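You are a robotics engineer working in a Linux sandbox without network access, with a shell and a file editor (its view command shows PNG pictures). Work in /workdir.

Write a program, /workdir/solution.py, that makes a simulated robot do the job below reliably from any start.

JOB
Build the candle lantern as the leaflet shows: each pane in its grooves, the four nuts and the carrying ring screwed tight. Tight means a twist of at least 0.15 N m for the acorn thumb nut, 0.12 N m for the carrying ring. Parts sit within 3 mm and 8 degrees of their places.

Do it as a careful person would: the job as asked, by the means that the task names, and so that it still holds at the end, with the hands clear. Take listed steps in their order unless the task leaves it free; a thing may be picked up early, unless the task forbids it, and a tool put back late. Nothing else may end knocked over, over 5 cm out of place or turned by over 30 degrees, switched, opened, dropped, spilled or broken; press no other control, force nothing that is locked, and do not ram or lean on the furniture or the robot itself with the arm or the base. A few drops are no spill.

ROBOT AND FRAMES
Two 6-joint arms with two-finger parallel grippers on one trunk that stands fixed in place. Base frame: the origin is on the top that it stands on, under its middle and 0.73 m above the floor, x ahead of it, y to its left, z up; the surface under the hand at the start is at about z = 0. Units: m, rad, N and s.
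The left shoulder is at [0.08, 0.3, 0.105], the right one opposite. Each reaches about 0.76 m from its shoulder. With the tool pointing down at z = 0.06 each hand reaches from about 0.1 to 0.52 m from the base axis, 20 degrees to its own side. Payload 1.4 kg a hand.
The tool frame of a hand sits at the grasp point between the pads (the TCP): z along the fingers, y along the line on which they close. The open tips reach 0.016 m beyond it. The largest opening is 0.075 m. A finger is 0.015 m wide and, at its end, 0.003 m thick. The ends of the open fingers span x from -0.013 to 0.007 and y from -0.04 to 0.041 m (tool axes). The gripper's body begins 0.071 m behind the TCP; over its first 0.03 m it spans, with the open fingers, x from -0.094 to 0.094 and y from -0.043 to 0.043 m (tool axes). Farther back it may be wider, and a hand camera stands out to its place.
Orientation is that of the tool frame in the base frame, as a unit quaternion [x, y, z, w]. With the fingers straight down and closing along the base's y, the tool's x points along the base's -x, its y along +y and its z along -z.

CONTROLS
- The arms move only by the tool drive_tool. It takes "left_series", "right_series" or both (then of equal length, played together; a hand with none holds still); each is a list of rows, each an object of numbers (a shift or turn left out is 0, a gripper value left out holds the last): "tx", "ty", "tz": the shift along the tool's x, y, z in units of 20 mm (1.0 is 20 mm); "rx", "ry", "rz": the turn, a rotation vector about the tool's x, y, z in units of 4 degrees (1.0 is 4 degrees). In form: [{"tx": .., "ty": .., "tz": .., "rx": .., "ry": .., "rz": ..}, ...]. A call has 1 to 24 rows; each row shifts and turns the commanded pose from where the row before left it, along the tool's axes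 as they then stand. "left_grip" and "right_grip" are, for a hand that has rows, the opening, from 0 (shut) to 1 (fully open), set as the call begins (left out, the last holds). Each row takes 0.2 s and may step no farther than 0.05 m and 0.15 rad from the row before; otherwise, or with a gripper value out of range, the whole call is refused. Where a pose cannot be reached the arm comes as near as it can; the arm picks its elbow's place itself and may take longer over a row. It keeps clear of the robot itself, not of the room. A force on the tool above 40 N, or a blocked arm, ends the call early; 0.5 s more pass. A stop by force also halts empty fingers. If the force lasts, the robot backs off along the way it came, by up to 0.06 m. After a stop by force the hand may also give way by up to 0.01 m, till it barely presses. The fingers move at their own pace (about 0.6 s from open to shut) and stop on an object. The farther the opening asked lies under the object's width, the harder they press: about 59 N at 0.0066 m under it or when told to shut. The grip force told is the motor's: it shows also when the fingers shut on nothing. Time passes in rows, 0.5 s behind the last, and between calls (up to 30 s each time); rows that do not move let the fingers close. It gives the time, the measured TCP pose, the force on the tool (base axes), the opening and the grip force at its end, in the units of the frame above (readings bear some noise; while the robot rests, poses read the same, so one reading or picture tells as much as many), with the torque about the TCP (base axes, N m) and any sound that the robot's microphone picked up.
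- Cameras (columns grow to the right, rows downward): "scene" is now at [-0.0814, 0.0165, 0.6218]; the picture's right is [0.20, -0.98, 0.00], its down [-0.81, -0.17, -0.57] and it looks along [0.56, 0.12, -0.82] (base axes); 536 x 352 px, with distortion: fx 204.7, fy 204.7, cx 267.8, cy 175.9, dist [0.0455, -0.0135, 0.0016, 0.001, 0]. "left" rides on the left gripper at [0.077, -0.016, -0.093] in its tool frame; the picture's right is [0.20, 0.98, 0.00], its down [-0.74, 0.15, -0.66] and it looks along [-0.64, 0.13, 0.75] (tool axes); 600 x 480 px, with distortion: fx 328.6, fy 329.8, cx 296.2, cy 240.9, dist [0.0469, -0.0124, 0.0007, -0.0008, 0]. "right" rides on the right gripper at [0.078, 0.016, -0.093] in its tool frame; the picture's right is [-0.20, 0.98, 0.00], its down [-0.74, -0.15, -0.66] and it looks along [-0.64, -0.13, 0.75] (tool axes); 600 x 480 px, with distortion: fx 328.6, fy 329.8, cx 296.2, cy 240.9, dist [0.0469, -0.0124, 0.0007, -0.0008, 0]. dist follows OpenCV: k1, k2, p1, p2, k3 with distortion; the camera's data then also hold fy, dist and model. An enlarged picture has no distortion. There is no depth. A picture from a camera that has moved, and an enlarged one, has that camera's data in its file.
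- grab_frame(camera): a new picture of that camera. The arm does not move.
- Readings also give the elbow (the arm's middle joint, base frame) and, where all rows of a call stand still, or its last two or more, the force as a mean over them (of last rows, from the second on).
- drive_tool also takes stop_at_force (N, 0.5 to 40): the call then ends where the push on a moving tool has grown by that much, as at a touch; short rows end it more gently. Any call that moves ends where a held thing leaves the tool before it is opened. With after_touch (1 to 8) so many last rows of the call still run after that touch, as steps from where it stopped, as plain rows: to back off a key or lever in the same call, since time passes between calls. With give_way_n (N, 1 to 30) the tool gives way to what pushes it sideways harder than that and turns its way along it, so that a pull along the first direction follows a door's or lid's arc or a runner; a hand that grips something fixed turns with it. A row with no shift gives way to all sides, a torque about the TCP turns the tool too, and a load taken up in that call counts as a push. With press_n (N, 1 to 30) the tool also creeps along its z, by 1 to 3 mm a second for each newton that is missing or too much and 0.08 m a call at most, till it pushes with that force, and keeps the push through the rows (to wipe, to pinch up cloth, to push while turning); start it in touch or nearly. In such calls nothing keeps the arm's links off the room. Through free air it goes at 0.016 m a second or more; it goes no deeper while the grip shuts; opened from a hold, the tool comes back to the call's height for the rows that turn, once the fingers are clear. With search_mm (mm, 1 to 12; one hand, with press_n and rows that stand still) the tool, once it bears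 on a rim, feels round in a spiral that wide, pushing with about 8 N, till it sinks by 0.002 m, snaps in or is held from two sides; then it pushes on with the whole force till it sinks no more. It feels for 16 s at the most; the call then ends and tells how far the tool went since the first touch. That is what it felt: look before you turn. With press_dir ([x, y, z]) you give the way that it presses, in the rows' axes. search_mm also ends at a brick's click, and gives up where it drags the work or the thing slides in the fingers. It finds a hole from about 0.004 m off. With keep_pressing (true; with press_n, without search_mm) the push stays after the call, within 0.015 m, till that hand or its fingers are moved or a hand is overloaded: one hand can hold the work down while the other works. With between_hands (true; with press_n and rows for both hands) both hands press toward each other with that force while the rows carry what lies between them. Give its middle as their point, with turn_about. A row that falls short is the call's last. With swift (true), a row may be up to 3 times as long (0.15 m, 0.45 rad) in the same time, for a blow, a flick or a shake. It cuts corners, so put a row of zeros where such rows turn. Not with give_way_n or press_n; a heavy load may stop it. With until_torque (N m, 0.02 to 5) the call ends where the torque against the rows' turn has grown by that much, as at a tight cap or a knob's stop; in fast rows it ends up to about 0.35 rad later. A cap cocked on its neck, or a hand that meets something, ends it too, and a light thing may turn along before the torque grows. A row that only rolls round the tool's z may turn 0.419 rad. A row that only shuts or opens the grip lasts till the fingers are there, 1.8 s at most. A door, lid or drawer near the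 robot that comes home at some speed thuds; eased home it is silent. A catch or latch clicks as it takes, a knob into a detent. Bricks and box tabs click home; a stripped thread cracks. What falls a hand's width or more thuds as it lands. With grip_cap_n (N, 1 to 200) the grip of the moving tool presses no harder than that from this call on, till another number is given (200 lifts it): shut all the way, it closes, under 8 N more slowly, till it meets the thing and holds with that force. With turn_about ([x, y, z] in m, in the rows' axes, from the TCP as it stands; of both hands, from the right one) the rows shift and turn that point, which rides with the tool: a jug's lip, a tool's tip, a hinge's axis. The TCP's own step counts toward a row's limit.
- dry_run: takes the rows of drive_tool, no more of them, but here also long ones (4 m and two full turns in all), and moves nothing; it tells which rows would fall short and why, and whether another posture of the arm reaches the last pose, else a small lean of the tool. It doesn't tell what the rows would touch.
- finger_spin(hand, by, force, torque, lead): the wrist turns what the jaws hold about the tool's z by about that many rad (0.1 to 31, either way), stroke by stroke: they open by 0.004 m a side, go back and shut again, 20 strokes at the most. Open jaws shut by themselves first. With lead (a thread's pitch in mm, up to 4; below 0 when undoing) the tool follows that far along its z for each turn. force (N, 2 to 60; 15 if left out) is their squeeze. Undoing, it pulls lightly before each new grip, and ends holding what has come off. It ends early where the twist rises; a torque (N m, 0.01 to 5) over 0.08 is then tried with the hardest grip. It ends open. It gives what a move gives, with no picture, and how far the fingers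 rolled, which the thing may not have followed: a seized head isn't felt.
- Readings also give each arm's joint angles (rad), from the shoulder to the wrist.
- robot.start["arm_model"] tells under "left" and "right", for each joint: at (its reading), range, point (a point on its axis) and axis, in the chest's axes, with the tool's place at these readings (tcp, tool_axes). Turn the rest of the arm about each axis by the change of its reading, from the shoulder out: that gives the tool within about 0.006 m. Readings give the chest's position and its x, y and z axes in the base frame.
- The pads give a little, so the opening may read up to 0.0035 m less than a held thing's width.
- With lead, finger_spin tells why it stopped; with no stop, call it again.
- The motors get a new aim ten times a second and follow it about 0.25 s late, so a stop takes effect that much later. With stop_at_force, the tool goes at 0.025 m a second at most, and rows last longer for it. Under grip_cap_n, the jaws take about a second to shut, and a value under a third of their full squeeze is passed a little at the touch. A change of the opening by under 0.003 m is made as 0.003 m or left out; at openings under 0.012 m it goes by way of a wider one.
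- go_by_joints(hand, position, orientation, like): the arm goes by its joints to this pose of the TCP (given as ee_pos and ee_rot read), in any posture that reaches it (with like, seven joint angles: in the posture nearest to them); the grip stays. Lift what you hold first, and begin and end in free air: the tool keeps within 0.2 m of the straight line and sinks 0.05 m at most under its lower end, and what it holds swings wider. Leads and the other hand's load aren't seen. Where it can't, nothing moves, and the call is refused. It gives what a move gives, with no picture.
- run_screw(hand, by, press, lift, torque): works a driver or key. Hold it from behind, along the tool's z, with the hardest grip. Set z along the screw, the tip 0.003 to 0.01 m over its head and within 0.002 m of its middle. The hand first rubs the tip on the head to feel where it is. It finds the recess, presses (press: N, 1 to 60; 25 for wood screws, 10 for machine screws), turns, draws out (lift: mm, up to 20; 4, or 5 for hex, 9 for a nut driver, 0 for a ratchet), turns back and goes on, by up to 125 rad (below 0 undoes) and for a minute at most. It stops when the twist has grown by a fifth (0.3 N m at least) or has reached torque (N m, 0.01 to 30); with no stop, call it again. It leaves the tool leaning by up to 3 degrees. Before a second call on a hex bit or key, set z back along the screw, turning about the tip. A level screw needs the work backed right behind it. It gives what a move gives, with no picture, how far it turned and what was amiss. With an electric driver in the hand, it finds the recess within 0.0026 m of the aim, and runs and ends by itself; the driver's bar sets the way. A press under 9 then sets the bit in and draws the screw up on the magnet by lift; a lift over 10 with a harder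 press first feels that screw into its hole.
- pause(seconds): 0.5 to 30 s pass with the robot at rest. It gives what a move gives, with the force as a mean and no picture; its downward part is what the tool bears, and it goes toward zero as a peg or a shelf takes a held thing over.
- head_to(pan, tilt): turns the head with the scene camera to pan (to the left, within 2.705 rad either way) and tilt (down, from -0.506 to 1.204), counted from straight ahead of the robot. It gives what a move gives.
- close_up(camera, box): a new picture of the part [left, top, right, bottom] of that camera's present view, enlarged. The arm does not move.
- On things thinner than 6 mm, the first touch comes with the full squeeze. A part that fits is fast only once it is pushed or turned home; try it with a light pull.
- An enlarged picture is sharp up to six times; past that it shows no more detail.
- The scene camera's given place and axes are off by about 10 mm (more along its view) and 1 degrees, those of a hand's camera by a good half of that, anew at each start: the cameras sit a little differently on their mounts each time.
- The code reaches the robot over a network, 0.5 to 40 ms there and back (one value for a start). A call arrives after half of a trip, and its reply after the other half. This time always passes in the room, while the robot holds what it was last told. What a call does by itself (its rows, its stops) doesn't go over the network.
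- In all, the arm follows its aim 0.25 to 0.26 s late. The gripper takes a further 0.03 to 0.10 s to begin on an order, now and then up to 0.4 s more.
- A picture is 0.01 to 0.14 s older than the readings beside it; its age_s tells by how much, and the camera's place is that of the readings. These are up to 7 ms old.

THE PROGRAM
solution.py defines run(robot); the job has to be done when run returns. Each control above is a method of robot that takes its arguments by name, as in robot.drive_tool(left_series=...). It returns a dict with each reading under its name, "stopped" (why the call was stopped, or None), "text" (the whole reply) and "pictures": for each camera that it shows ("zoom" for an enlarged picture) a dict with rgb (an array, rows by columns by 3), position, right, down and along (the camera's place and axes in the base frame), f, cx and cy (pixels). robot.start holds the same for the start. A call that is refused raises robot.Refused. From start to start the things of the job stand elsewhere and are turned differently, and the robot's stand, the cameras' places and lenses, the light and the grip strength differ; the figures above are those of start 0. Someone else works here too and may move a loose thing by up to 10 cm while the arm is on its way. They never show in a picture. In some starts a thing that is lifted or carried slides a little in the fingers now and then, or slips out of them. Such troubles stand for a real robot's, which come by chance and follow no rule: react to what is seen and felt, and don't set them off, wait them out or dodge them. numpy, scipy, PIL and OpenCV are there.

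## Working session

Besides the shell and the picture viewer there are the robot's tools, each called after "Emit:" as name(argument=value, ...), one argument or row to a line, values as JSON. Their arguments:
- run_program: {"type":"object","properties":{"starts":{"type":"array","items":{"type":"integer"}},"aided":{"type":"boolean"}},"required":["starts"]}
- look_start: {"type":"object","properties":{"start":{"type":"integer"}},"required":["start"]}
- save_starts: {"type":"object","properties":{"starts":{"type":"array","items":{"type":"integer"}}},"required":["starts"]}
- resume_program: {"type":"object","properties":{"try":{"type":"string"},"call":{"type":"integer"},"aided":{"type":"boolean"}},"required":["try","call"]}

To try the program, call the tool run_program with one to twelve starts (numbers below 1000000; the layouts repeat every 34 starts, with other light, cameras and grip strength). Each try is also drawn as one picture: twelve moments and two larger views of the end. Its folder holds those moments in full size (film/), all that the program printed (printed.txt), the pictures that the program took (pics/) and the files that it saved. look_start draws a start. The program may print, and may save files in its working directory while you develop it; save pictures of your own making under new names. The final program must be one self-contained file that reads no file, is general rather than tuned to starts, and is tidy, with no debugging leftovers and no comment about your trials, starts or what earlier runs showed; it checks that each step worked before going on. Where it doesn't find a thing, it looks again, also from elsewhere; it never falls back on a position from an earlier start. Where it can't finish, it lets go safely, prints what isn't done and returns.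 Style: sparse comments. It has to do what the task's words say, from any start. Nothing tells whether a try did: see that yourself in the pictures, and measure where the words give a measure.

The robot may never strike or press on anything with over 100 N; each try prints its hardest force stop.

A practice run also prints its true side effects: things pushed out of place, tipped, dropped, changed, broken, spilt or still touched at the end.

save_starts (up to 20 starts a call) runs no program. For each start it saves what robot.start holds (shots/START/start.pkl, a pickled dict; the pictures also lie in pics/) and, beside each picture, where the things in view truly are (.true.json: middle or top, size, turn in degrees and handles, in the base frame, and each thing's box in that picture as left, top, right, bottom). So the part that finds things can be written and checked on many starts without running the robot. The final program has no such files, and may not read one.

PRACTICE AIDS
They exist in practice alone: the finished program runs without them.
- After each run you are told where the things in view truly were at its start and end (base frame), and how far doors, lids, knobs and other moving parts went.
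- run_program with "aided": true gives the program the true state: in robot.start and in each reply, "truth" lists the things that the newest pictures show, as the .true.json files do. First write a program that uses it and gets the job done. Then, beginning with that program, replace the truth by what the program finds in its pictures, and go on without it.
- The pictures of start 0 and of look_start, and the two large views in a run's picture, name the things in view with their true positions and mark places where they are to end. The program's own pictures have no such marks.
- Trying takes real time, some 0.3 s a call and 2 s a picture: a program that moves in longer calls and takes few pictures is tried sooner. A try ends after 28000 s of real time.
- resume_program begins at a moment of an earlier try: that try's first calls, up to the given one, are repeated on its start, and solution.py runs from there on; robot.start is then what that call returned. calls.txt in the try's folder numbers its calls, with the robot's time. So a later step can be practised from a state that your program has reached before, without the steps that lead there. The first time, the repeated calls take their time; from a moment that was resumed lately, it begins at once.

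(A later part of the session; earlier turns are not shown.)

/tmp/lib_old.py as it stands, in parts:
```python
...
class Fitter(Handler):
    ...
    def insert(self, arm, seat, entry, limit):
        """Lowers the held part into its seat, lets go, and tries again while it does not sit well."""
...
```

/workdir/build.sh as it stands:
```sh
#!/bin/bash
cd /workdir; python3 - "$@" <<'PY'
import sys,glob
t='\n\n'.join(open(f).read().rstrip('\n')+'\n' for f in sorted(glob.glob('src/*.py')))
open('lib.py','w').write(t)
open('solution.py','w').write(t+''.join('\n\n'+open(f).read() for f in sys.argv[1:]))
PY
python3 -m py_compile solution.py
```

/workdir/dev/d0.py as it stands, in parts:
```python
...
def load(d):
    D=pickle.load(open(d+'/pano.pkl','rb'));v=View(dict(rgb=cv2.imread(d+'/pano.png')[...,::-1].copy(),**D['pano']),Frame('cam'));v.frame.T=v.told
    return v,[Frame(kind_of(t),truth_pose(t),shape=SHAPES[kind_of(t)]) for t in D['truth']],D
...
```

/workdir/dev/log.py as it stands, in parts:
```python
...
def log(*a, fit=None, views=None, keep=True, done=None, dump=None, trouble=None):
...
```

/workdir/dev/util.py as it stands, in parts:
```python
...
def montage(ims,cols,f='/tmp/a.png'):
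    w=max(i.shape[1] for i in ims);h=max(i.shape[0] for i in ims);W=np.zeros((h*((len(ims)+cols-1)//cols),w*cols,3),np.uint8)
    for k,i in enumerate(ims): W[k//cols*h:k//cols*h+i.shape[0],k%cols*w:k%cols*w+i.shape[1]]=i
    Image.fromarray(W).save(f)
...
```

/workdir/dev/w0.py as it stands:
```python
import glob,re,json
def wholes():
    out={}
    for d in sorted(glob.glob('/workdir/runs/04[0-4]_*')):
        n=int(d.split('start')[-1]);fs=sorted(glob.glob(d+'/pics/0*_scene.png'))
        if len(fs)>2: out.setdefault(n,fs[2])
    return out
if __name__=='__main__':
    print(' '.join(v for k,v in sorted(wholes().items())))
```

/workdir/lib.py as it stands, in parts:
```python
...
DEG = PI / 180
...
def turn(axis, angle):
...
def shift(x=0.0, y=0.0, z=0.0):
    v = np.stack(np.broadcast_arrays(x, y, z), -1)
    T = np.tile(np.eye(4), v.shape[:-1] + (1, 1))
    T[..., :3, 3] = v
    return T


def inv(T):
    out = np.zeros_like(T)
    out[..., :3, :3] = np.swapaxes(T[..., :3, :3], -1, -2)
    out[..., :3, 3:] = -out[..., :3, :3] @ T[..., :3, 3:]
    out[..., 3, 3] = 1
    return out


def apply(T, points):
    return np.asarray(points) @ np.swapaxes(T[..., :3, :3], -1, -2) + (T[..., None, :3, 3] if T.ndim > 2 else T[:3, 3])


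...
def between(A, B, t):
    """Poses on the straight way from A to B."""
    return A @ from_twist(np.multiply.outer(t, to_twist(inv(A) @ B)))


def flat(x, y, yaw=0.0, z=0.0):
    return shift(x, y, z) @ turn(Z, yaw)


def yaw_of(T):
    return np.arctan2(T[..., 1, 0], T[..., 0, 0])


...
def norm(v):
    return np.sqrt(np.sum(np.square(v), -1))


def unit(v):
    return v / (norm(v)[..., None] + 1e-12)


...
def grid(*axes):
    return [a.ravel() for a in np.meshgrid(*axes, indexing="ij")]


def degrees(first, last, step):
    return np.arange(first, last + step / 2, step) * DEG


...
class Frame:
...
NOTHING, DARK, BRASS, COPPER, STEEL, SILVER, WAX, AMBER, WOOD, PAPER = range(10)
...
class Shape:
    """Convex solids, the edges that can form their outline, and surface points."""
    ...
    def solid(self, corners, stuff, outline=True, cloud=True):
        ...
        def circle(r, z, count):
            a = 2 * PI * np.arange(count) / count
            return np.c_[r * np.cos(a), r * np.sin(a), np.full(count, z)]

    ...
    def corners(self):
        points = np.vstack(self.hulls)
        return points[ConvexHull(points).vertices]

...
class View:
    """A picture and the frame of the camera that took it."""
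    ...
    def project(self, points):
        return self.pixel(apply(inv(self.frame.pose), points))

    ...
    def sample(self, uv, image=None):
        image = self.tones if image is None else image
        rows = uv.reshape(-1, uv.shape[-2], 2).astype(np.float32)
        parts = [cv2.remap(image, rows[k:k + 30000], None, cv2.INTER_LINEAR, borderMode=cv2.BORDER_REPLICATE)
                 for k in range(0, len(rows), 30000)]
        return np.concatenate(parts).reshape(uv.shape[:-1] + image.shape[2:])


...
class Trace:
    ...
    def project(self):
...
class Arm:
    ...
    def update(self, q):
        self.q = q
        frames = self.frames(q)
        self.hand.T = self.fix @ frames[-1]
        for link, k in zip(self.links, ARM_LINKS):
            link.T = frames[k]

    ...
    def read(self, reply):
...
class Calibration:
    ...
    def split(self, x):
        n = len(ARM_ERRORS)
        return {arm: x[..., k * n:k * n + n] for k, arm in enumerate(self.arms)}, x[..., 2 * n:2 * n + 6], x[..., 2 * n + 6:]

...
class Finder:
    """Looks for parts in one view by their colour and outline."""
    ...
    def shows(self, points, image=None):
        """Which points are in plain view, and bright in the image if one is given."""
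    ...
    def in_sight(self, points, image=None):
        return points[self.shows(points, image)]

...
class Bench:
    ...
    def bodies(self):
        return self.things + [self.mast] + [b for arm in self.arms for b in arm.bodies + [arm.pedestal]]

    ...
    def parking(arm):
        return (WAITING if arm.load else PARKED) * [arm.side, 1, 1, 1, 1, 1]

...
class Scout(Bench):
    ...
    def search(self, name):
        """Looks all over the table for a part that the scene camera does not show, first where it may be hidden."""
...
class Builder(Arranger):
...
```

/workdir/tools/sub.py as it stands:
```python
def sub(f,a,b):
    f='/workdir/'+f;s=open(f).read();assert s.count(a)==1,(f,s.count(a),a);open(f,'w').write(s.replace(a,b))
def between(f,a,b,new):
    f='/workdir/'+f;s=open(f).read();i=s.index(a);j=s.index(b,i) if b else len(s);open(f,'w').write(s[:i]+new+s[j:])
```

View /tmp/a.png

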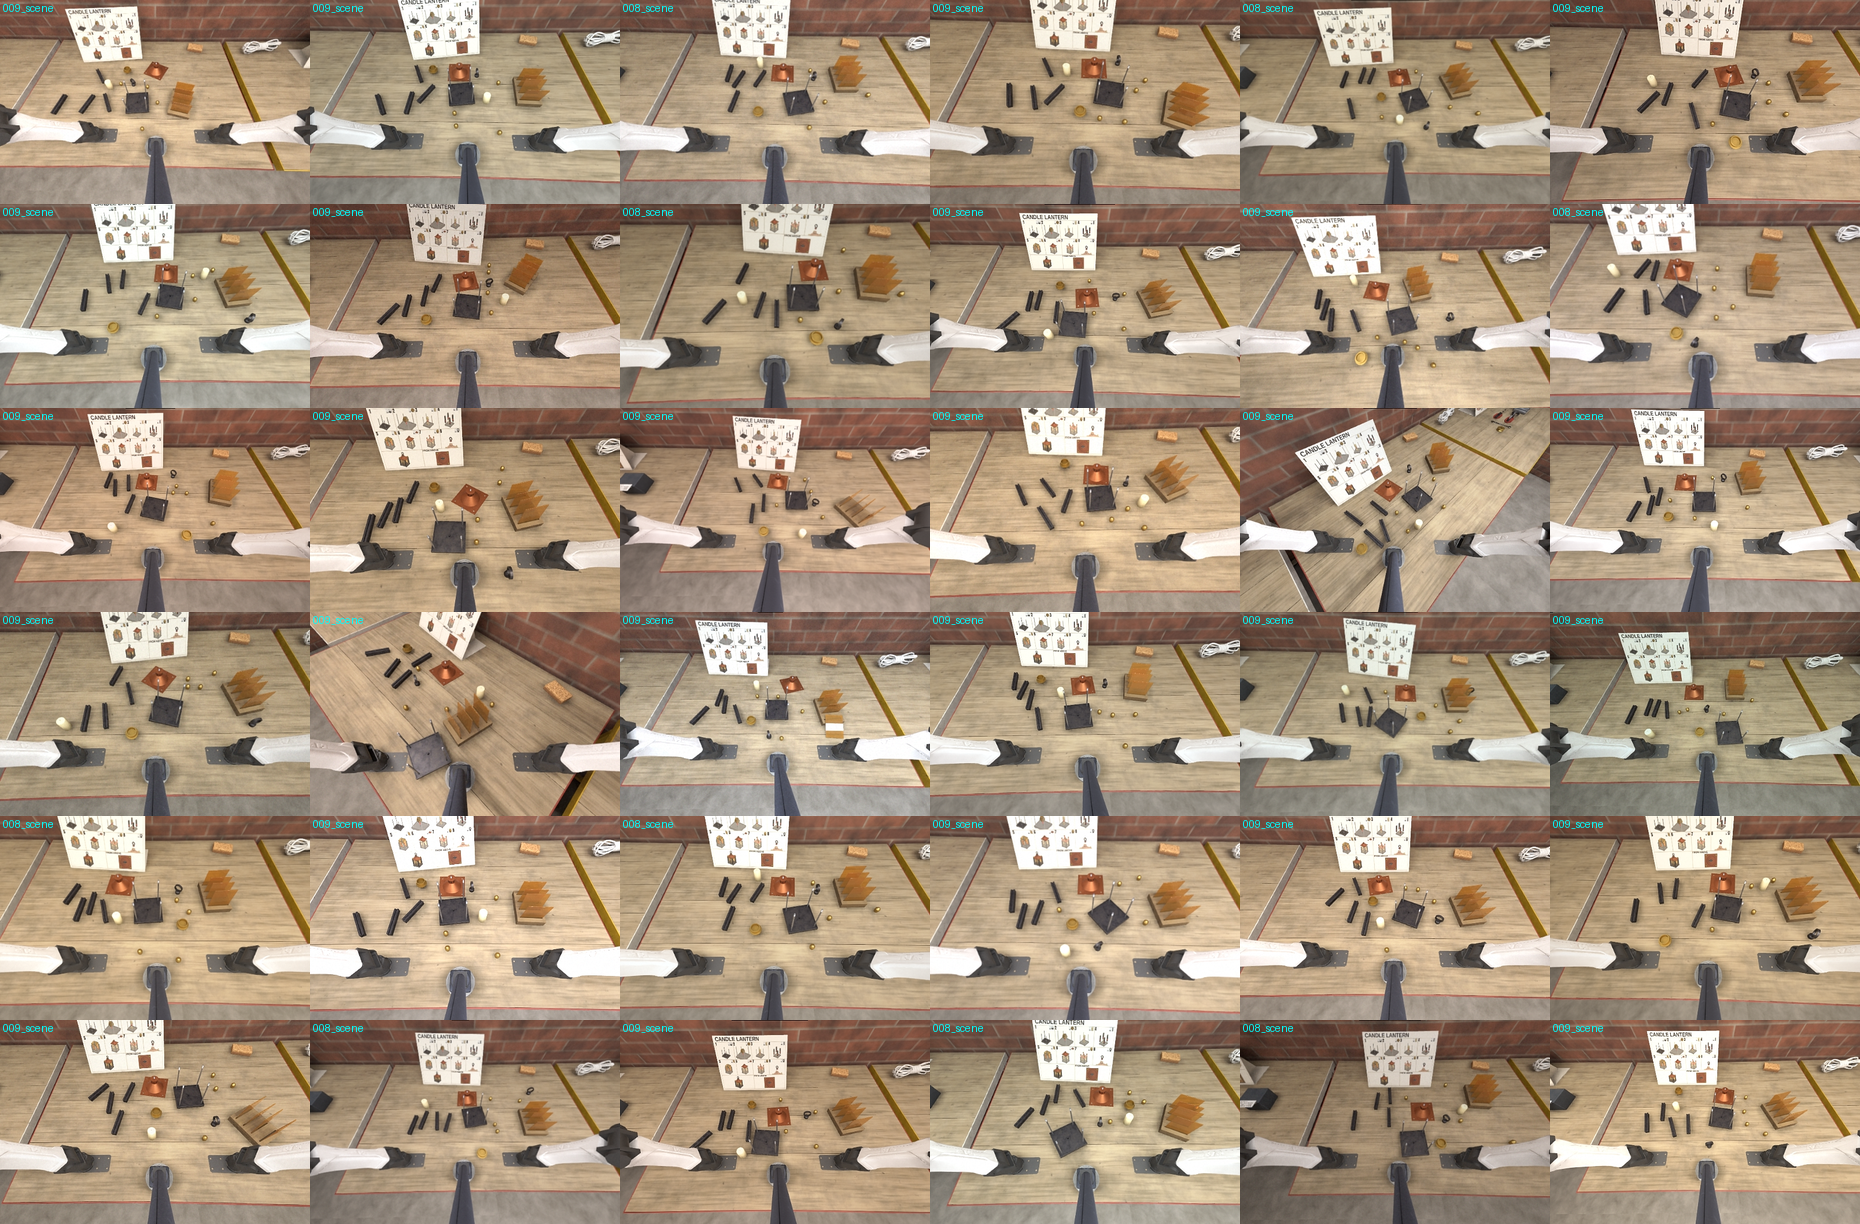

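```bash
cd /workdir && python3 - <<'E'
import sys; sys.path.insert(0,'tools')
from sub import *
f='src/50_detect.py'
between(f,'    def find_leaflet(self):','        ends = edge[on_line[k]]','''    def find_wall(self):
        """The brick wall's foot: a pose whose x points into it."""
        points = self.in_sight(np.column_stack(grid(np.arange(0, 1.2, 0.015), np.arange(-1, 1, 0.015), [0.0])))
        brick, paper = (self.view.sample(self.view.project(points)[None], self.maps[stuff])[0] for stuff in (COPPER, WAX))
        yaws, distances = degrees(-80, 80, 2), np.arange(0.3, 1.3, 0.01)
        scores = [((points @ turn(Z, yaw)[:3, X])[:, None] > distances).T @ (brick - 0.3 * (1 - paper)) for yaw in yaws]
        i, j = np.unravel_index(np.argmax(scores), np.shape(scores))
        return turn(Z, yaws[i]) @ shift(distances[j])

    def find_leaflet(self, wall):
        """A slab that rises from the near edge of the big white sheet in front of the wall."""
        white = cv2.morphologyEx(np.uint8(self.maps[WAX] > 0.5), cv2.MORPH_CLOSE, np.ones((7, 7)))
        points = np.column_stack(grid(np.arange(-0.35, 0, 0.004), np.arange(-0.9, 0.9, 0.004), [0.0]))
        points = points[self.shows(apply(wall, points), cv2.morphologyEx(white, cv2.MORPH_OPEN, np.ones((9, 9))))]
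        edge = apply(wall, points[np.unique(points[:, Y], return_index=True)[1]])
        if len(edge) < 25:
            return []
        a, b = edge[:-20], edge[20:]
        normals = unit(np.cross(b - a, [0, 0, 1]))
        on_line = abs(np.einsum("kij,kj->ki", edge - a[:, None], normals)) < 0.005
        k = on_line.sum(1).argmax()
''')
E
sed -n 10,62p src/30_vision.py; ./build.sh; cat > dev/w1.py <<'E'
from util import *
from w0 import *
import lib; lib.log=lambda *a,**k:None
ims=[]
class Rb: pass
for n,f in sorted(wholes().items()):
    D=json.load(open(f[:-3]+'json'));D['rgb']=cv2.imread(f)[...,::-1].copy()
    r=Rb();r.start=pickle.load(open(f'/workdir/shots/{n%34}/start.pkl','rb'));b=Builder(r)
    for a in b.arms:a.update(b.parking(a))
    v=View(D,Frame('c'));v.frame.T=v.told
    F=Finder(v,b.bodies());w=F.find_wall();l=F.find_leaflet(w)
    im=v.rgb.copy();im[...,1]=np.maximum(im[...,1],F.maps[COPPER]*160)
    P=apply(w,[(0,y,0) for y in np.arange(-1,1,.02)]);P=P[F.shows(P)]
    for p in v.project(P):cv2.circle(im,tuple(np.int32(p).tolist()),2,(0,0,255),-1)
    for fr in l:
        for p in v.project(apply(fr.pose,fr.shape.corners)):cv2.circle(im,tuple(np.int32(p).tolist()),4,(255,0,255),-1)
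    print(n,round(yaw_of(w)/DEG),round(norm(w[:3,3]),2),[((inv(w)@fr.T)[:2,3],round(yaw_of(inv(w)@fr.T)/DEG),fr.shape.corners[:,1].max().round(3)) for fr in l])
    ims.append(cv2.resize(im,None,fx=.58,fy=.58))
montage(ims,6)
E
python3 dev/w1.py
```

```text
class View:
    """A picture and the frame of the camera that took it."""

    def __init__(self, picture, frame):
        self.frame, self.rgb = frame, picture["rgb"]
        self.size = np.array(self.rgb.shape[1::-1])
        self.f = np.array([picture["f"], picture.get("fy", picture["f"])])
        self.centre = np.array([picture["cx"], picture["cy"]])
        self.dist = np.array(picture.get("dist", np.zeros(5)), float)
        self.told = shift(*picture["position"])
        axes = np.column_stack([picture[k] for k in ("right", "down", "along")])
        self.told[:3, :3] = Rotation.from_matrix(axes).as_matrix()

    def tones(self):
        r, g, b = np.moveaxis(cv2.GaussianBlur(self.rgb.astype(np.float32) ** 2, (0, 0), 0.7), 2, 0)
        return np.dstack([(r + g + b) / 3, r - b, (r + b) / 2 - g])

    def bright(self):
        return np.percentile(self.tones[::8, ::8, 0], 80)

    def pixel(self, local):
        p = local[..., :2] / np.maximum(local[..., 2:], 1e-3)
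        k1, k2, p1, p2, _ = self.dist
        x, y = p[..., 0], p[..., 1]
        r2 = np.minimum(x * x + y * y, 3)
        scale = 1 + k1 * r2 + k2 * r2 * r2
        return np.stack([x * scale + 2 * p1 * x * y + p2 * (r2 + 2 * x * x),
                         y * scale + 2 * p2 * x * y + p1 * (r2 + 2 * y * y)], -1) * self.f + self.centre

    def project(self, points):
        return self.pixel(apply(inv(self.frame.pose), points))

    def inside(self, uv, border=3):
        return np.all((uv > border) & (uv < self.size - 1 - border), -1)

    def on_level(self, uv, z):
        """Where the rays through these pixels meet the height z."""
        matrix = np.array([[self.f[0], 0, self.centre[0]], [0, self.f[1], self.centre[1]], [0, 0, 1]])
        p = cv2.undistortPoints(np.asarray(uv, float).reshape(-1, 1, 2), matrix, self.dist)[:, 0]
        T = self.frame.pose
        ray = np.c_[p, np.ones(len(p))] @ T[:3, :3].T
        return T[:3, 3] + ray * ((z - T[2, 3]) / np.minimum(ray[:, 2], -1e-3))[:, None]

    def sample(self, uv, image=None):
        image = self.tones if image is None else image
        rows = uv.reshape(-1, uv.shape[-2], 2).astype(np.float32)
        parts = [cv2.remap(image, rows[k:k + 30000], None, cv2.INTER_LINEAR, borderMode=cv2.BORDER_REPLICATE)
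                 for k in range(0, len(rows), 30000)]
        return np.concatenate(parts).reshape(uv.shape[:-1] + image.shape[2:])


0 -2 0.91 [(array([-0.3 ,  0.33]), 9, np.float64(0.225))]
2 0 0.9 [(array([-0.25, -0.27]), 6, np.float64(0.621))]
3 -2 0.86 [(array([-0.26,  0.17]), -3, np.float64(0.219))]
4 -2 0.92 [(array([-0.3,  0.1]), -3, np.float64(0.225))]
5 0 0.87 [(array([-0.32,  0.24]), 3, np.float64(0.205))]
7 -2 0.89 [(array([-0.31,  0.07]), -3, np.float64(0.235))]
9 2 0.92 [(array([-0.33,  0.08]), 0, np.float64(0.227))]
10 2 0.87 [(array([-0.29,  0.09]), -9, np.float64(0.221))]
13 0 0.9 [(array([-0.3 , -0.04]), -6, np.float64(0.23))]
14 0 0.84 [(array([-0.3 ,  0.14]), 0, np.float64(0.225))]
16 0 0.8 [(array([-0.24, -0.16]), 6, np.float64(0.697))]
18 0 0.9 [(array([-0.29,  0.28]), 3, np.float64(0.219))]
20 0 0.9 [(array([-0.3 ,  0.16]), 3, np.float64(0.229))]
21 0 0.83 [(array([-0.24, -0.23]), 7, np.float64(0.649))]
22 0 0.93 [(array([-0.31,  0.07]), -6, np.float64(0.228))]
23 2 0.94 [(array([-0.29,  0.11]), -6, np.float64(0.224))]
24 44 0.77 [(array([-0.32, -0.18]), 0, np.float64(0.219))]
25 0 0.92 [(array([-0.28,  0.23]), 0, np.float64(0.231))]
26 2 0.93 [(array([-0.31,  0.01]), 6, np.float64(0.226))]
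27 -44 0.72 [(array([-0.27,  0.67]), -6, np.float64(0.214))]
28 0 0.87 [(array([-0.28,  0.27]), -3, np.float64(0.227))]
29 0 0.9 [(array([-0.26,  0.21]), -3, np.float64(0.227))]
30 0 0.87 [(array([-0.3 ,  0.11]), -9, np.float64(0.219))]
31 2 0.85 [(array([-0.31,  0.28]), 0, np.float64(0.219))]
35 0 0.92 [(array([-0.32,  0.28]), -6, np.float64(0.234))]
36 0 0.87 [(array([-0.24, -0.23]), 7, np.float64(0.615))]
37 0 0.89 [(array([-0.28,  0.15]), -3, np.float64(0.229))]
40 -2 0.89 [(array([-0.31,  0.17]), 3, np.float64(0.225))]
42 -2 0.91 [(array([-0.31,  0.15]), 3, np.float64(0.225))]
43 0 0.95 [(array([-0.35,  0.07]), 0, np.float64(0.233))]
45 2 0.93 [(array([-0.31,  0.14]), 3, np.float64(0.227))]
46 0 0.86 [(array([-0.29,  0.1 ]), -3, np.float64(0.217))]
48 0 0.78 [(array([-0.27,  0.13]), 3, np.float64(0.213))]
49 2 0.9 [(array([-0.34,  0.03]), -3, np.float64(0.207))]
51 0 0.87 [(array([-0.33, -0.03]), 0, np.float64(0.225))]
53 2 0.91 [(array([-0.32,  0.11]), -3, np.float64(0.233))]
```

View /tmp/a.png

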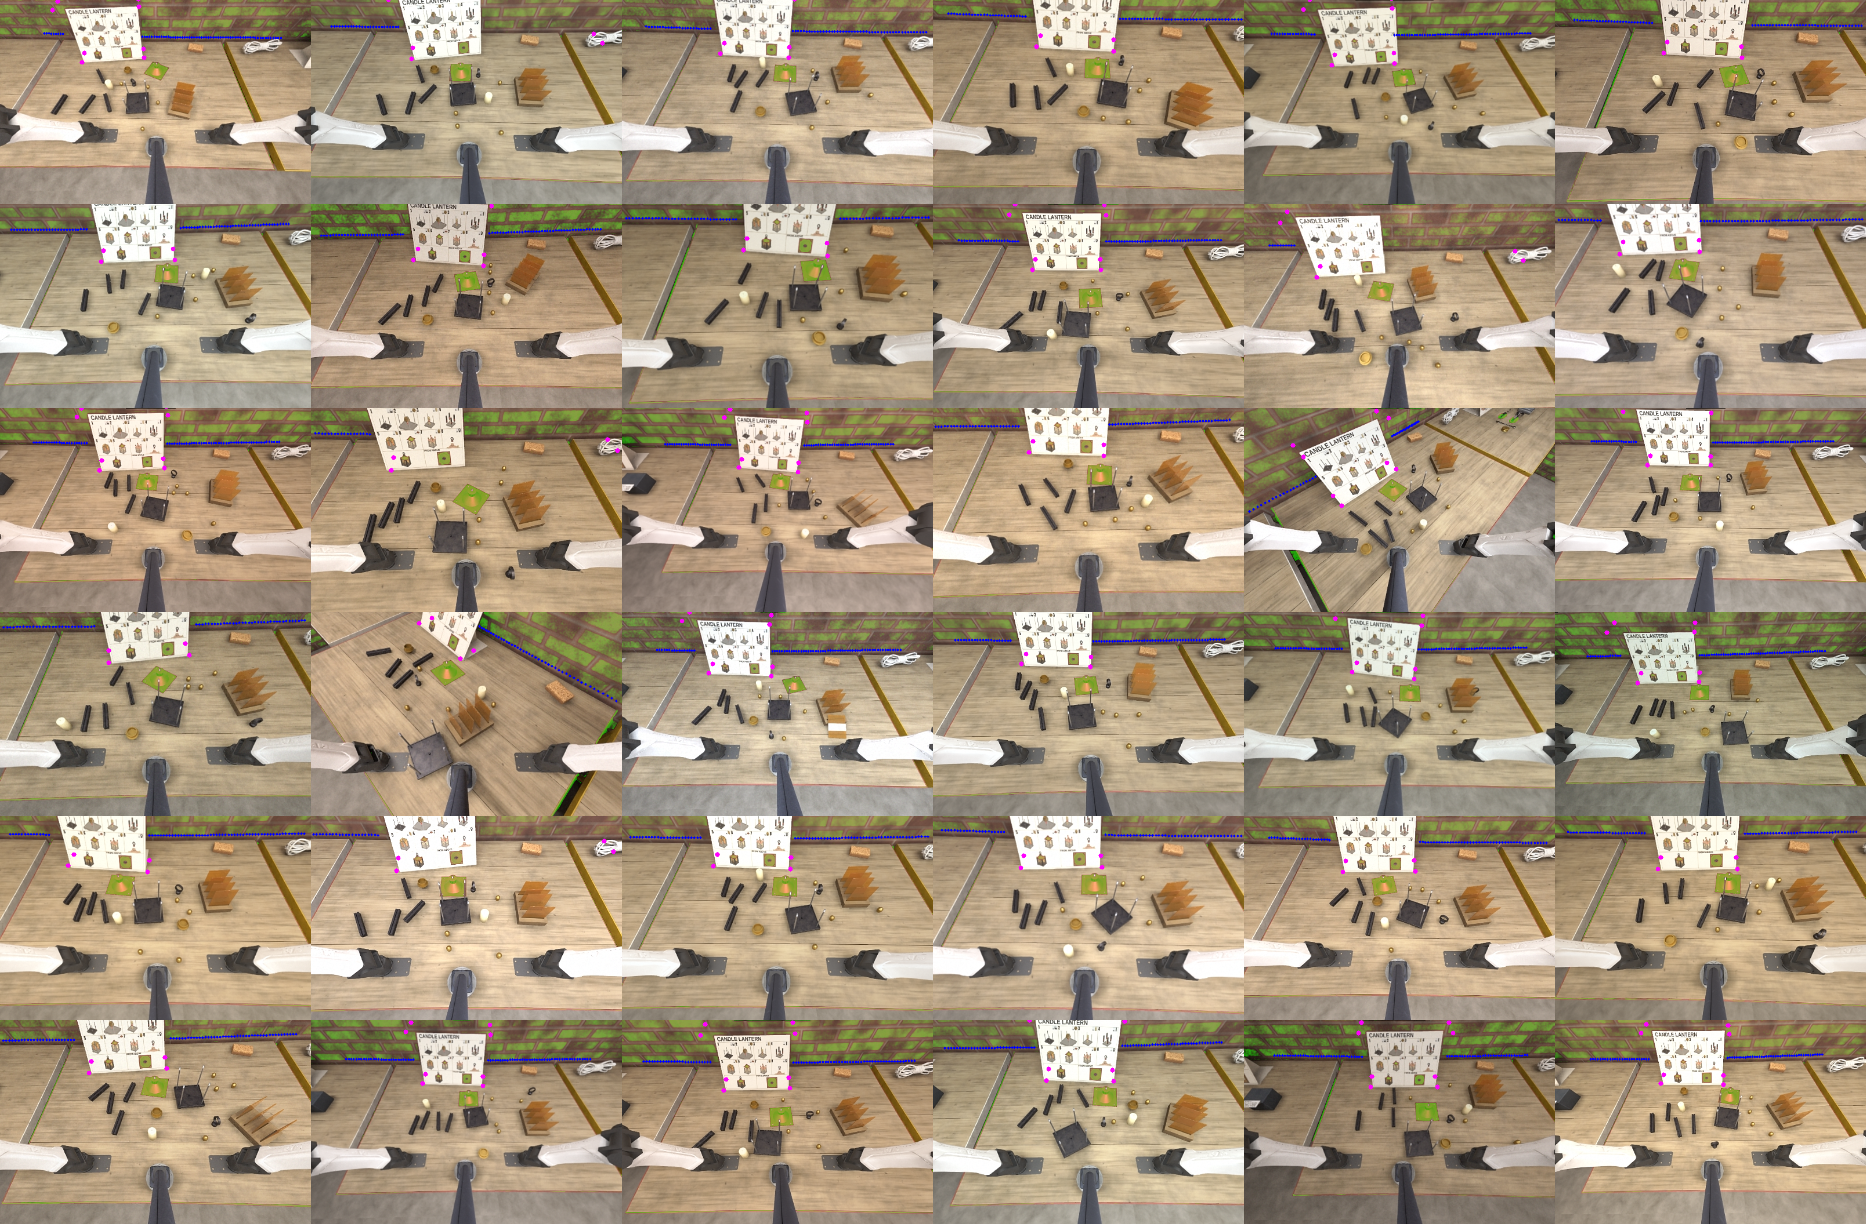

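```bash
cd /workdir && python3 - <<'E'
import sys; sys.path.insert(0,'tools')
from sub import *
f='src/50_detect.py'
s=open(f).read()
s=s[:s.index('    def find_leaflet(self, wall):')]+'''    def find_leaflet(self, wall):
        """A slab that rises from the near edge of the big white sheet in front of the wall."""
        white = cv2.morphologyEx(np.uint8(self.maps[WAX] > 0.5), cv2.MORPH_CLOSE, np.ones((5, 5)))
        patches = cv2.connectedComponents(cv2.morphologyEx(white, cv2.MORPH_OPEN, np.ones((9, 9))))[1]
        points = np.column_stack(grid(np.arange(-0.36, 0, 0.004), np.arange(-0.9, 0.9, 0.004), [0.0]))
        points = points[self.shows(apply(wall, points), patches)]
        patch = patches[tuple(np.rint(self.view.project(apply(wall, points))).astype(int).T[::-1])]
        points = points[patch == np.bincount(patch, minlength=1).argmax()]
        edge = apply(wall, points[np.unique(points[:, Y], return_index=True)[1]])
        if len(edge) < 25:
            return []
        a, b = edge[:-20], edge[20:]
        on_line = abs(np.einsum("kij,kj->ki", edge - a[:, None], unit(np.cross(b - a, [0, 0, 1])))) < 0.007
        a, *_, b = edge[on_line[on_line.sum(1).argmax()]]
        half = norm(b - a) / 2 + 0.015
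        corners = [(x + 0.15 * z, y, z) for x in (0, 0.1) for y in (-half, half) for z in (0, 0.3)]
        pose = flat(*(a + b)[:2] / 2, np.arctan2(a[X] - b[X], b[Y] - a[Y]))
        return [Frame("leaflet", pose, shape=Shape().solid(corners, PAPER, outline=False))]
'''
s=s.replace('''"""The brick wall's foot: a pose whose x points into it."""''','''"""A pose just in front of the brick wall, with its x pointing into it."""''').replace("shift(distances[j])","shift(distances[j] - 0.07)")
open(f,'w').write(s)
E
./build.sh; python3 dev/w1.py | tr -d '\n' | sed 's/np.float64//g;s/array//g'; echo
python3 - <<'E'
import glob,re
import numpy as np
rows=[]
for f in sorted(glob.glob('/workdir/runs/04[034]_*/log.txt')):
    L=open(f).read().split('\n');part=None
    for i,l in enumerate(L):
        m=re.search(r'\] plan (\w+)',l)
        if m:part=m[1]
        if '] peck' in l and part in('nut','ring'):
            j=i+1;ms=[]
            while j<len(L) and ('] miss' in L[j] or '!!' in L[j]):
                if '] miss' in L[j]:
                    v=[float(x) for x in re.findall(r'-?\d+\.?\d*',L[j].split('miss')[1])];ms.append(v)
                j+=1
            nxt=re.sub(r'^\[.*?\] ','',L[j])[:60]
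            rows.append((part,f.split('/')[-2][2:],nxt.startswith('sits'),' | '.join('%.1f,%.1f f%.0f'%(np.hypot(*v[:2]),v[2],v[8]) for v in ms),nxt))
for r in rows:
    if r[2] and (not re.search(r'sits \w+ 0\.[6-9]',r[4]) or float(r[3].split('|')[0].split(',')[1].split()[0])>2.2): print(*r)
print(len(rows),sum(r[2] for r in rows))
import pickle;pickle.dump(rows,open('/tmp/rows.pkl','wb'))
E
```

```text
0 -2 0.84 [(([-0.23,  0.33]), 8, (0.225))]2 0 0.83 [(([-0.22,  0.12]), 9, (0.225))]3 -2 0.79 [(([-0.19,  0.16]), -2, (0.223))]4 -2 0.85 [(([-0.23,  0.1 ]), -2, (0.231))]5 0 0.8 [(([-0.24,  0.22]), 3, (0.221))]7 -2 0.82 [(([-0.23,  0.07]), -3, (0.237))]9 2 0.85 [(([-0.26,  0.08]), 0, (0.227))]10 2 0.8 [(([-0.22,  0.09]), -8, (0.221))]13 0 0.83 [(([-0.23, -0.04]), -5, (0.23))]14 0 0.77 [(([-0.23,  0.14]), -1, (0.225))]16 0 0.73 [(([-0.23,  0.31]), 5, (0.23))]18 0 0.83 [(([-0.22,  0.27]), 3, (0.231))]20 0 0.83 [(([-0.23,  0.16]), 3, (0.231))]21 0 0.76 [(([-0.22,  0.22]), 5, (0.23))]22 0 0.86 [(([-0.24,  0.07]), -5, (0.23))]23 2 0.87 [(([-0.22,  0.1 ]), -5, (0.234))]24 44 0.7 [(([-0.25, -0.18]), 0, (0.219))]25 0 0.85 [(([-0.21,  0.23]), -1, (0.231))]26 2 0.86 [(([-0.24,  0.01]), 5, (0.226))]27 -44 0.65 [(([-0.2 ,  0.67]), -6, (0.218))]28 0 0.8 [(([-0.2 ,  0.27]), -2, (0.229))]29 0 0.83 [(([-0.19,  0.21]), -3, (0.233))]30 0 0.8 [(([-0.22,  0.12]), -9, (0.226))]31 2 0.78 [(([-0.24,  0.28]), -1, (0.219))]35 0 0.85 [(([-0.26,  0.27]), -4, (0.23))]36 0 0.8 [(([-0.21,  0.16]), 7, (0.225))]37 0 0.82 [(([-0.21,  0.15]), -3, (0.229))]40 -2 0.82 [(([-0.23,  0.18]), 3, (0.231))]42 -2 0.84 [(([-0.24,  0.15]), 2, (0.229))]43 0 0.88 [(([-0.28,  0.07]), 2, (0.233))]45 2 0.86 [(([-0.24,  0.14]), 2, (0.229))]46 0 0.79 [(([-0.21,  0.1 ]), -3, (0.219))]48 0 0.71 [(([-0.2 ,  0.13]), 1, (0.215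))]49 2 0.83 [(([-0.27,  0.04]), -6, (0.232))]51 0 0.8 [(([-0.26, -0.03]), 0, (0.225))]53 2 0.84 [(([-0.25,  0.11]), -3, (0.233))]
nut 0_start10 True 0.8,2.7 f4 | 0.7,0.3 f-2 sits nut 0.846 [ 0.47  0.45  0.32 -0.27  0.06 -0.05]
nut 0_start18 True 0.8,3.2 f1 | 0.6,-0.1 f-4 sits nut 0.877 [-0.34  0.28  0.26  0.29 -0.01 -0.05]
nut 0_start18 True 0.9,2.5 f5 | 0.2,-0.2 f1 sits nut 0.902 [-0.32 -0.08  0.35 -0.    0.6   0.01]
nut 0_start2 True 1.9,4.2 f9 | 3.2,2.2 f9 sits nut 0.539 [ 1.45  0.09  2.22 -0.11 -0.51 -0.09]
nut 0_start3 True 0.6,2.4 f7 | 1.2,-0.0 f5 sits nut 0.867 [-0.37  0.24  0.81 -0.26  0.09 -0.04]
nut 0_start3 True 0.6,3.0 f8 | 0.6,0.3 f0 sits nut 0.922 [-0.17 -0.28  0.49  0.16  0.16 -0.06]
nut 0_start4 True 0.2,2.5 f5 | 1.1,-0.3 f-0 sits nut 0.887 [ 0.06  0.2  -0.    0.07  0.21 -0.01]
nut 0_start9 True 0.4,2.3 f6 | 0.1,-0.4 f5 sits nut 0.859 [ 0.22  0.04  1.14 -0.15  0.37  0.04]
nut 0_start9 True 1.3,2.8 f3 | 1.7,0.8 f-1 sits nut 0.875 [ 1.14  0.65  0.76 -0.19 -0.04  0.04]
nut 0_start9 True 0.6,3.7 f10 | 0.3,1.2 f4 sits nut 0.899 [ 0.12 -0.45  2.13  0.11  0.54  0.03]
nut 3_start40 True 1.3,2.9 f-4 | 0.2,-1.2 f3 sits nut 0.85 [ 0.17  0.08 -0.32  0.18  0.46  0.01]
nut 3_start42 True 0.4,2.3 f4 | 0.5,0.2 f-4 sits nut 0.827 [ 0.2  -0.32 -0.29 -0.15  0.28  0.09]
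nut 3_start43 True 1.2,2.9 f9 | 1.6,0.5 f-1 sits nut 0.873 [ 1.1   0.22  0.82  0.03 -0.07 -0.01]
nut 3_start45 True 1.0,2.3 f2 | 0.5,-0.6 f0 sits nut 0.859 [ 0.15 -0.11 -0.52 -0.24  0.15 -0.02]
nut 3_start48 True 0.8,2.5 f2 | 0.3,-0.8 f6 sits nut 0.833 [ 0.73 -0.12  0.25 -0.12  0.34 -0.01]
nut 4_start22 True 1.1,2.6 f6 | 0.3,-0.0 f-4 sits nut 0.951 [ 0.17 -0.21  0.29  0.1   0.13 -0.  ]
nut 4_start30 True 1.3,4.5 f14 | 6.5,2.8 f3 sits nut 0.39 [ 0.85 -0.63 -3.42  0.31  0.24  0.01]
163 112
```

```bash
cd /workdir && grep -n "TROUBLE" runs/044_start29/log.txt | cut -c1-150 | head -20; n=$(grep -n TROUBLE runs/044_start29/log.txt | head -1 | cut -d: -f1); sed -n "$((n-6)),$((n+50))p" runs/044_start29/log.txt | cut -c1-230
```

```text
314:[566 c547 1817s cpu97] TROUBLE the pane has turned in the fingers
321:[590 c559 1877s cpu102] TROUBLE the right arm falls short
337:[631 c600 2057s cpu125] TROUBLE the pane or the lantern is not where it was
348:[661 c628 2187s cpu145] TROUBLE the pane or the lantern is not where it was
358:[690 c656 2352s cpu171] TROUBLE the pane or the lantern is not where it was
368:[719 c684 2498s cpu193] TROUBLE the pane or the lantern is not where it was
379:[749 c713 2650s cpu215] TROUBLE the pane or the lantern is not where it was
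389:[778 c741 2808s cpu238] TROUBLE the pane or the lantern is not where it was
[554 c527 1714s cpu93] at grip [-0.53  0.38 -0.2  -0.01  0.17 -0.  ]
[555 c528 1717s cpu93] gripped pane 2.2 59.9
[557 c535 1749s cpu94] inspect pane [0.76, 0.91, 0.0, 0.91] 0.821 [10.36 -0.01  2.42 -0.34 -7.79  0.63] [ 9.19 -1.5   6.97  0.1  -1.17 -0.39] [-0.32 -0.02  0.01 -0.04 -0.02 -0.02]
[558 c538 1780s cpu97] inspect pane [0.76, 0.61, 0.69, 0.0, 0.9, 0.93] 0.235 [ 8.51 -0.07 -0.17 -0.29 -7.93  0.77] [ 1.44 -1.89 -1.59  0.12 -1.09 -0.4 ] [ 0.29 -0.04 -0.01 -0.01  0.03  0.  ]
[559 c538 1780s cpu97] miss [ 9.87 -1.83 -3.06  0.31 -9.26  0.24] [-0.6 -0.8  1.8]
[565 c547 1817s cpu97] inspect pane [0.68, 0.93, 0.8, 0.0, 0.89, 0.92] 0.225 [-0.82 -0.08  1.18  1.24 -2.19 -1.45] [ 2.61 -0.18  4.02  0.63 -0.24 -0.41] [-0.15 -0.37  0.02  0.06  0.05 -0.05]
[566 c547 1817s cpu97] TROUBLE the pane has turned in the fingers
   !! 548 drive_tool None ['right hand out of reach, approached as far as the arm can: row 5 (row 5: joint 4 at its end (1 is at the shoulder); short by 0.003 m and 0.0 rad)']
[567 c558 1863s cpu98] base False 0.881 [ 0.66  0.32 -0.01  0.   -0.16  0.  ]
[587 c558 1868s cpu102] survey {'roof': 1, 'pane': 1, 'post': 0, 'socket': 0, 'candle': 0, 'ring': 1, 'nut': 4}
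[588 c558 1868s cpu102] plan pane 0.0 left [0.0, 1.0, 0.86, 0.49]
[589 c558 1868s cpu102] passes 0.846
   !! 559 drive_tool None ['right hand out of reach, approached as far as the arm can: row 2 (row 2: joint 4 at its end (1 is at the shoulder); short by 0.017 m and 0.07 rad)']
[590 c559 1877s cpu102] TROUBLE the right arm falls short
[591 c567 1886s cpu103] base False 0.888 [ 0.17 -0.   -0.01  0.01 -0.07  0.01]
[610 c567 1890s cpu107] survey {'roof': 1, 'pane': 1, 'post': 0, 'socket': 0, 'candle': 0, 'ring': 1, 'nut': 4}
[611 c567 1891s cpu108] plan pane 0.0 left [0.0, 1.0, 0.86, 0.49]
[612 c567 1891s cpu108] passes 0.863
[613 c572 1921s cpu108] locate pane 0.473 [-2.31  0.08 -0.97 -0.82 -2.74  1.35] [ 6.22  1.4   3.67  0.85 -0.48 -0.68]
[616 c575 1927s cpu108] locate pane 0.742 [ 2.2   0.    2.5  -0.3   2.28  1.16] [ 2.73  0.2   2.62  0.26  0.14 -0.12]
[619 c578 1933s cpu108] near grip [ 0.22 -0.31 -1.63 -0.    0.12 -0.1 ]
[621 c578 1933s cpu108] at grip [ 0.22 -0.31 -1.63 -0.    0.12 -0.1 ]
[622 c579 1936s cpu108] gripped pane 2.6 59.9
[625 c588 1973s cpu110] inspect pane [0.32, 0.24, 0.0, 0.93] 1.174 [-1.32 -1.41  6.57 -0.07 -4.83  1.78] [-1.78  3.68 -4.51 -0.08  0.43 -0.51] [-1.32  0.09  0.02 -0.01  0.02 -0.1 ]
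[626 c591 1994s cpu112] inspect pane [0.35, 0.22, 0.39, 0.0, 0.91, 0.94] 0.254 [ 2.33 -1.17  3.98  2.29 -4.24  3.1 ] [-6.58  3.56 -3.54 -0.21 -0.2  -1.23] [-0.56  0.49 -0.   -0.03 -0.   -0.03]
[627 c593 2009s cpu115] inspect pane [0.22, 0.32, 0.32, 0.25, 0.0, 0.92, 0.95, 0.81] 0.159 [ 1.87  0.04  5.25  1.22 -0.42 -0.71] [-6.72  3.23 -5.26  0.01  0.89  1.14] [-1.14  0.38  0.01 -0.02  0.13  0.07]
[628 c596 2017s cpu117] inspect pane [0.58, 0.41, 0.14, 0.0, 0.96, 0.9] 1.094 [ 4.79 -3.02  9.32 -0.06 -2.17  3.34] [ -5.15   4.86 -12.23  -0.16   0.69  -1.73] [-1.4   0.47  0.02 -0.04  0.08  0.16]
[629 c598 2036s cpu120] inspect pane [0.31, 0.08, 0.2, 0.39, 0.0, 0.67, 0.91, 0.91] 0.193 [12.97 -1.31 10.45  0.45  6.47 -2.57] [-5.74 -0.09 -9.79 -0.98 -4.13  4.  ] [-1.16  0.55  0.02 -0.02  0.08  0.1 ]
[630 c600 2056s cpu124] inspect pane [0.77, 0.08, 0.18, 0.33, 0.25, 0.0, 0.77, 0.9, 0.92, 0.87] 0.157 [15.04 -4.49 16.75 -2.36  6.    0.49] [ -4.79   8.03 -17.57   0.58  -2.15  -1.57] [-1.13  0.35  0.02 -0.01  0.08  0.11]
[631 c600 2057s cpu125] TROUBLE the pane or the lantern is not where it was
[632 c601 2066s cpu125] relocate pane 0.2 None
[633 c611 2088s cpu125] base False 0.886 [-0.19  0.06  0.09 -0.09 -0.01  0.02]
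[651 c611 2093s cpu130] survey {'roof': 1, 'pane': 1, 'post': 0, 'socket': 0, 'candle': 0, 'ring': 1, 'nut': 4}
[652 c611 2093s cpu130] plan pane 0.544 left [1.0, 0.0, 0.52, 0.49]
[655 c616 2114s cpu131] inspect pane [0.6, 0.27, 0.0, 0.93] 1.321 [ 0.47 -1.24  0.42  2.93 -3.57  5.98] [-8.06 -0.4  -1.34  0.33 -0.57 -0.91] [-1.17  0.15  0.02  0.02  0.02 -0.09]
[656 c619 2134s cpu134] inspect pane [0.24, 0.21, 0.32, 0.0, 0.94, 0.9] 0.25 [ 0.95  0.46  0.19  1.09 -3.52  0.93] [-6.76  3.88  1.37  0.54 -0.58 -1.41] [-0.57  0.28  0.01  0.01  0.02 -0.14]
[657 c621 2150s cpu137] inspect pane [0.22, 0.0, 0.41, 0.56, 0.0, 0.94, 0.9, 0.91] 0.162 [ 3.38 -0.34  3.74  0.3   0.38 -0.19] [-1.59  5.65 -3.51  0.15  0.33 -0.77] [-0.5   0.11  0.    0.02  0.13 -0.05]
[658 c624 2159s cpu138] inspect pane [0.9, 0.0, 0.86, 0.0, 0.96, 0.91] 0.87 [-11.21  -2.22  32.9   -1.17  30.11  -0.91] [-13.25   5.8   14.36   0.41  -0.55  -0.75] [-0.49  0.49  0.    0.01  0.05  0.15]
[659 c626 2173s cpu141] inspect pane [0.5, 0.3, 0.18, 0.61, 0.0, 0.72, 0.91, 0.93] 0.173 [ 6.11 -2.35 20.45 -0.    9.03  1.97] [-15.83   9.5  -12.12   0.16   0.95  -4.33] [-0.15  0.24 -0.01  0.03  0.03  0.17]
[660 c628 2187s cpu145] inspect pane [0.17, 0.32, 0.2, 0.38, 0.48, 0.0, 0.72, 0.9, 0.91, 0.93] 0.163 [-7.43 -2.53  5.06 -2.87  8.9  -5.8 ] [-4.38  6.15  0.84  1.1   0.9   3.56] [-0.38  0.39 -0.01 -0.01 -0.01 -0.26]
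[661 c628 2187s cpu145] TROUBLE the pane or the lantern is not where it was
[662 c639 2228s cpu146] base False 0.888 [-0.02 -0.05  0.08 -0.09 -0.01 -0.09]
[680 c639 2232s cpu150] survey {'roof': 1, 'pane': 1, 'post': 0, 'socket': 0, 'candle': 0, 'ring': 1, 'nut': 4}
[681 c639 2233s cpu150] plan pane 0.371 left [1.0, 0.0, 0.43, 0.49]
[684 c644 2253s cpu152] inspect pane [0.61, 0.08, 0.0, 0.91] 3.818 [-0.09 -1.85  7.5   1.55 -1.72  4.58] [ 0.02  0.21 -0.03  0.02  0.    0.03] [-1.4  -0.02  0.02 -0.06  0.01  0.01]
[685 c647 2274s cpu154] inspect pane [0.31, 0.5, 0.45, 0.0, 0.89, 0.94] 1.174 [ 3.77 -1.18  5.53  1.09 -0.29  2.03] [ 0.67 -4.7  -5.48  0.29  0.62  0.5 ] [-1.01  0.44  0.02 -0.07  0.03  0.19]
[686 c649 2295s cpu159] inspect pane [0.29, 0.0, 0.37, 0.33, 0.0, 0.87, 0.94, 0.94] 0.188 [ 4.18 -1.    4.15  1.04 -0.83  1.62] [-6.55 -8.19 -7.77 -0.01  0.77 -0.49] [-0.64  0.57 -0.01 -0.05  0.02  0.13]
[687 c652 2305s cpu161] inspect pane [0.79, 0.61, 0.32, 0.0, 0.9, 0.93] 0.637 [15.82  4.18  1.96 -6.2   1.87  0.83] [ -3.77 -18.85   5.33   7.79   4.37  -0.24] [-0.33 -0.04 -0.    0.09  0.03  0.46]
[688 c654 2326s cpu165] inspect pane [0.81, 0.52, 0.39, 0.16, 0.0, 0.83, 0.8, 0.92] 0.179 [13.56  5.24  4.67 -5.53  1.73  1.43] [ -1.71 -16.28   2.88   8.86   2.27  -0.89] [-0.37 -0.05  0.01  0.05  0.09  0.38]
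[689 c656 2352s cpu171] inspect pane [0.42, 0.07, 0.48, 0.19, 0.39, 0.0, 0.84, 0.82, 0.92, 0.92] 0.224 [ 3.67  5.67 12.69 -4.44  4.62  5.04] [-16.21 -10.17  23.69   1.18  -0.72   6.86] [-1.09  0.    0.02 -0.04  0.05  0.14]
[690 c656 2352s cpu171] TROUBLE the pane or the lantern is not where it was
[691 c667 2391s cpu172] base False 0.874 [-0.05 -0.07  0.08 -0.05 -0.   -0.03]
[709 c667 2395s cpu176] survey {'roof': 1, 'pane': 1, 'post': 0, 'socket': 0, 'candle': 0, 'ring': 1, 'nut': 4}
[710 c667 2395s cpu176] plan pane 0.326 left [1.0, 0.0, 0.31, 0.49]
[713 c672 2420s cpu178] inspect pane [0.61, 0.2, 0.0, 0.94] 1.492 [-0.27 -1.07  1.26  3.09 -3.47  6.26] [-2.4  -4.34  2.8   0.16 -0.44 -0.44] [-1.07  0.09  0.02  0.05  0.02  0.04]
[714 c675 2443s cpu180] inspect pane [0.25, 0.17, 0.41, 0.0, 0.93, 0.92] 0.247 [ 0.31 -0.03  0.32  1.06 -3.81  1.81] [-8.77 -2.21 -1.03 -1.78  0.06  0.75] [-0.69  0.14  0.01  0.07  0.07  0.01]
[715 c677 2458s cpu184] inspect pane [0.3, 0.06, 0.41, 0.55, 0.0, 0.92, 0.92, 0.85] 0.142 [3.02 0.57 3.92 1.56 0.56 0.9 ] [ 0.53  8.43  1.52  2.49  0.18 -1.36] [-0.36  0.31 -0.01  0.07 -0.01 -0.  ]
```

```bash
cd /workdir && python3 - <<'E'
import pickle,numpy as np
rows=pickle.load(open('/tmp/rows.pkl','rb'))
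for p in('nut','ring'):
    print(p,'rejected',sorted((r[3].split('|')[0].strip() for r in rows if r[0]==p and not r[2]),key=lambda s:float(s.split(',')[1].split()[0])))
    a=[[float(x) for x in (r[3].replace('|',' ').replace(',',' ').replace('f',' ').split())] for r in rows if r[0]==p and r[2]]
    print(p,'accepted',[ (k,np.percentile([x[k] for x in a if len(x)==6],[5,50,90,97,100]).round(1)) for k in range(6)])
E
grep -A12 "miss \[.* 4.2[0-9]* " runs/040_start2/log.txt | grep -B3 -A8 "sits nut 0.539" | cut -c1-200; grep -n -A14 "sits nut 0.539" runs/040_start2/log.txt | cut -c1-200; ls runs/044_start29/F06[2-6]*
```

```text
nut rejected ['0.8,4.6 f10', '0.5,4.9 f14', '1.8,5.1 f10', '6.3,5.2 f9', '1.2,5.2 f8', '0.2,5.2 f16', '0.5,5.4 f11', '1.2,5.4 f8', '2.0,5.4 f10', '1.2,5.4 f12', '5.3,5.5 f9', '1.0,5.5 f6', '0.3,5.5 f12', '0.7,5.5 f12', '2.4,5.6 f7', '0.9,5.6 f9', '1.9,5.6 f10', '0.6,5.6 f13', '3.1,5.7 f12', '0.8,5.8 f10', '1.4,5.8 f9', '1.9,5.8 f9', '3.6,5.8 f11', '1.1,5.9 f8', '0.6,5.9 f10', '0.6,6.0 f9', '0.5,6.0 f10', '2.1,6.1 f9', '2.7,6.1 f11', '2.3,6.1 f12', '0.3,6.1 f12', '0.5,6.1 f12', '0.4,6.1 f12', '0.9,6.4 f13', '2.7,6.5 f11', '0.8,6.5 f14', '1.0,6.6 f11', '0.3,6.6 f13', '1.2,6.7 f13', '0.5,6.7 f13', '1.0,7.1 f9', '0.2,7.4 f13']
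nut accepted [(0, array([0.3, 0.8, 1.5, 1.6, 2.1])), (1, array([1.2, 1.8, 2.6, 3.3, 4.5])), (2, array([ 0.,  6.,  8., 10., 14.])), (3, array([0.2, 0.6, 1.3, 2.3, 6.5])), (4, array([-1.2, -0.6, -0. ,  0.9,  2.8])), (5, array([-3.4,  0. ,  5. ,  6.2,  9. ]))]
ring rejected ['0.6,2.5 f3', '1.2,2.5 f7', '2.3,2.8 f6', '1.1,3.0 f5', '1.2,3.2 f8', '0.1,3.5 f4', '2.1,3.5 f6', '2.0,3.9 f3', '4.7,6.7 f6']
ring accepted [(0, array([0.6, 1.1, 1.6, 1.7, 1.7])), (1, array([0.6, 1.4, 1.8, 1.8, 1.8])), (2, array([0. , 2.5, 6. , 6. , 6. ])), (3, array([0.6, 1.2, 1.8, 1.9, 1.9])), (4, array([-1.9, -1.4, -0.5, -0.4, -0.3])), (5, array([-9.8, -5. , -3. , -2.3, -2. ]))]
350:[588 c684 1883s cpu68] sits nut 0.539 [ 1.45  0.09  2.22 -0.11 -0.51 -0.09]
351-[589 c684 1883s cpu68] start_thread: sits badly
352-[590 c684 1883s cpu68] done advance so1 ca1 po4 pa4 ro1 nu1 ri0
353-[591 c684 1883s cpu68] strokes left 15.0 155.0 80.0 0.008
354-[592 c686 1887s cpu68] locate nut 0.394 [ 0.84 -0.49 -0.    0.    0.01 -0.21] [ 0.26  0.54 -0.2   0.27 -0.51 -0.11]
355-[593 c686 1887s cpu68] TROUBLE the nut is not where it was
356-[599 c695 1898s cpu70] survey {'roof': 0, 'pane': 0, 'post': 0, 'socket': 0, 'candle': 0, 'ring': 1, 'nut': 3}
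357-[600 c695 1899s cpu70] strokes left 15.0 155.0 80.0 0.008
358-[601 c698 1906s cpu70] locate nut 0.362 [ 0.24 -1.62  0.   -0.01  0.01 -0.58] [ 0.55  0.95  2.89 -0.05 -0.5  -0.02]
359-[602 c698 1906s cpu70] TROUBLE the nut is not where it was
360-[608 c707 1918s cpu71] survey {'roof': 0, 'pane': 0, 'post': 0, 'socket': 0, 'candle': 0, 'ring': 1, 'nut': 3}
361-[609 c707 1918s cpu72] strokes left 15.0 155.0 80.0 0.008
362-[610 c710 1925s cpu72] locate nut 0.363 [ 0.19 -1.79  0.    0.01  0.02 -2.78] [ 0.71  1.05  3.76  0.63 -0.38 -0.36]
363-[611 c710 1925s cpu72] TROUBLE the nut is not where it was
364-[617 c719 1936s cpu73] survey {'roof': 0, 'pane': 0, 'post': 0, 'socket': 0, 'candle': 0, 'ring': 1, 'nut': 3}
runs/044_start29/F0625.pkl
runs/044_start29/F0626.pkl
runs/044_start29/F0627.pkl
runs/044_start29/F0628.pkl
runs/044_start29/F0629.pkl
runs/044_start29/F0630.pkl
runs/044_start29/F0655.pkl
runs/044_start29/F0656.pkl
runs/044_start29/F0657.pkl
runs/044_start29/F0658.pkl
runs/044_start29/F0659.pkl
runs/044_start29/F0660.pkl
```

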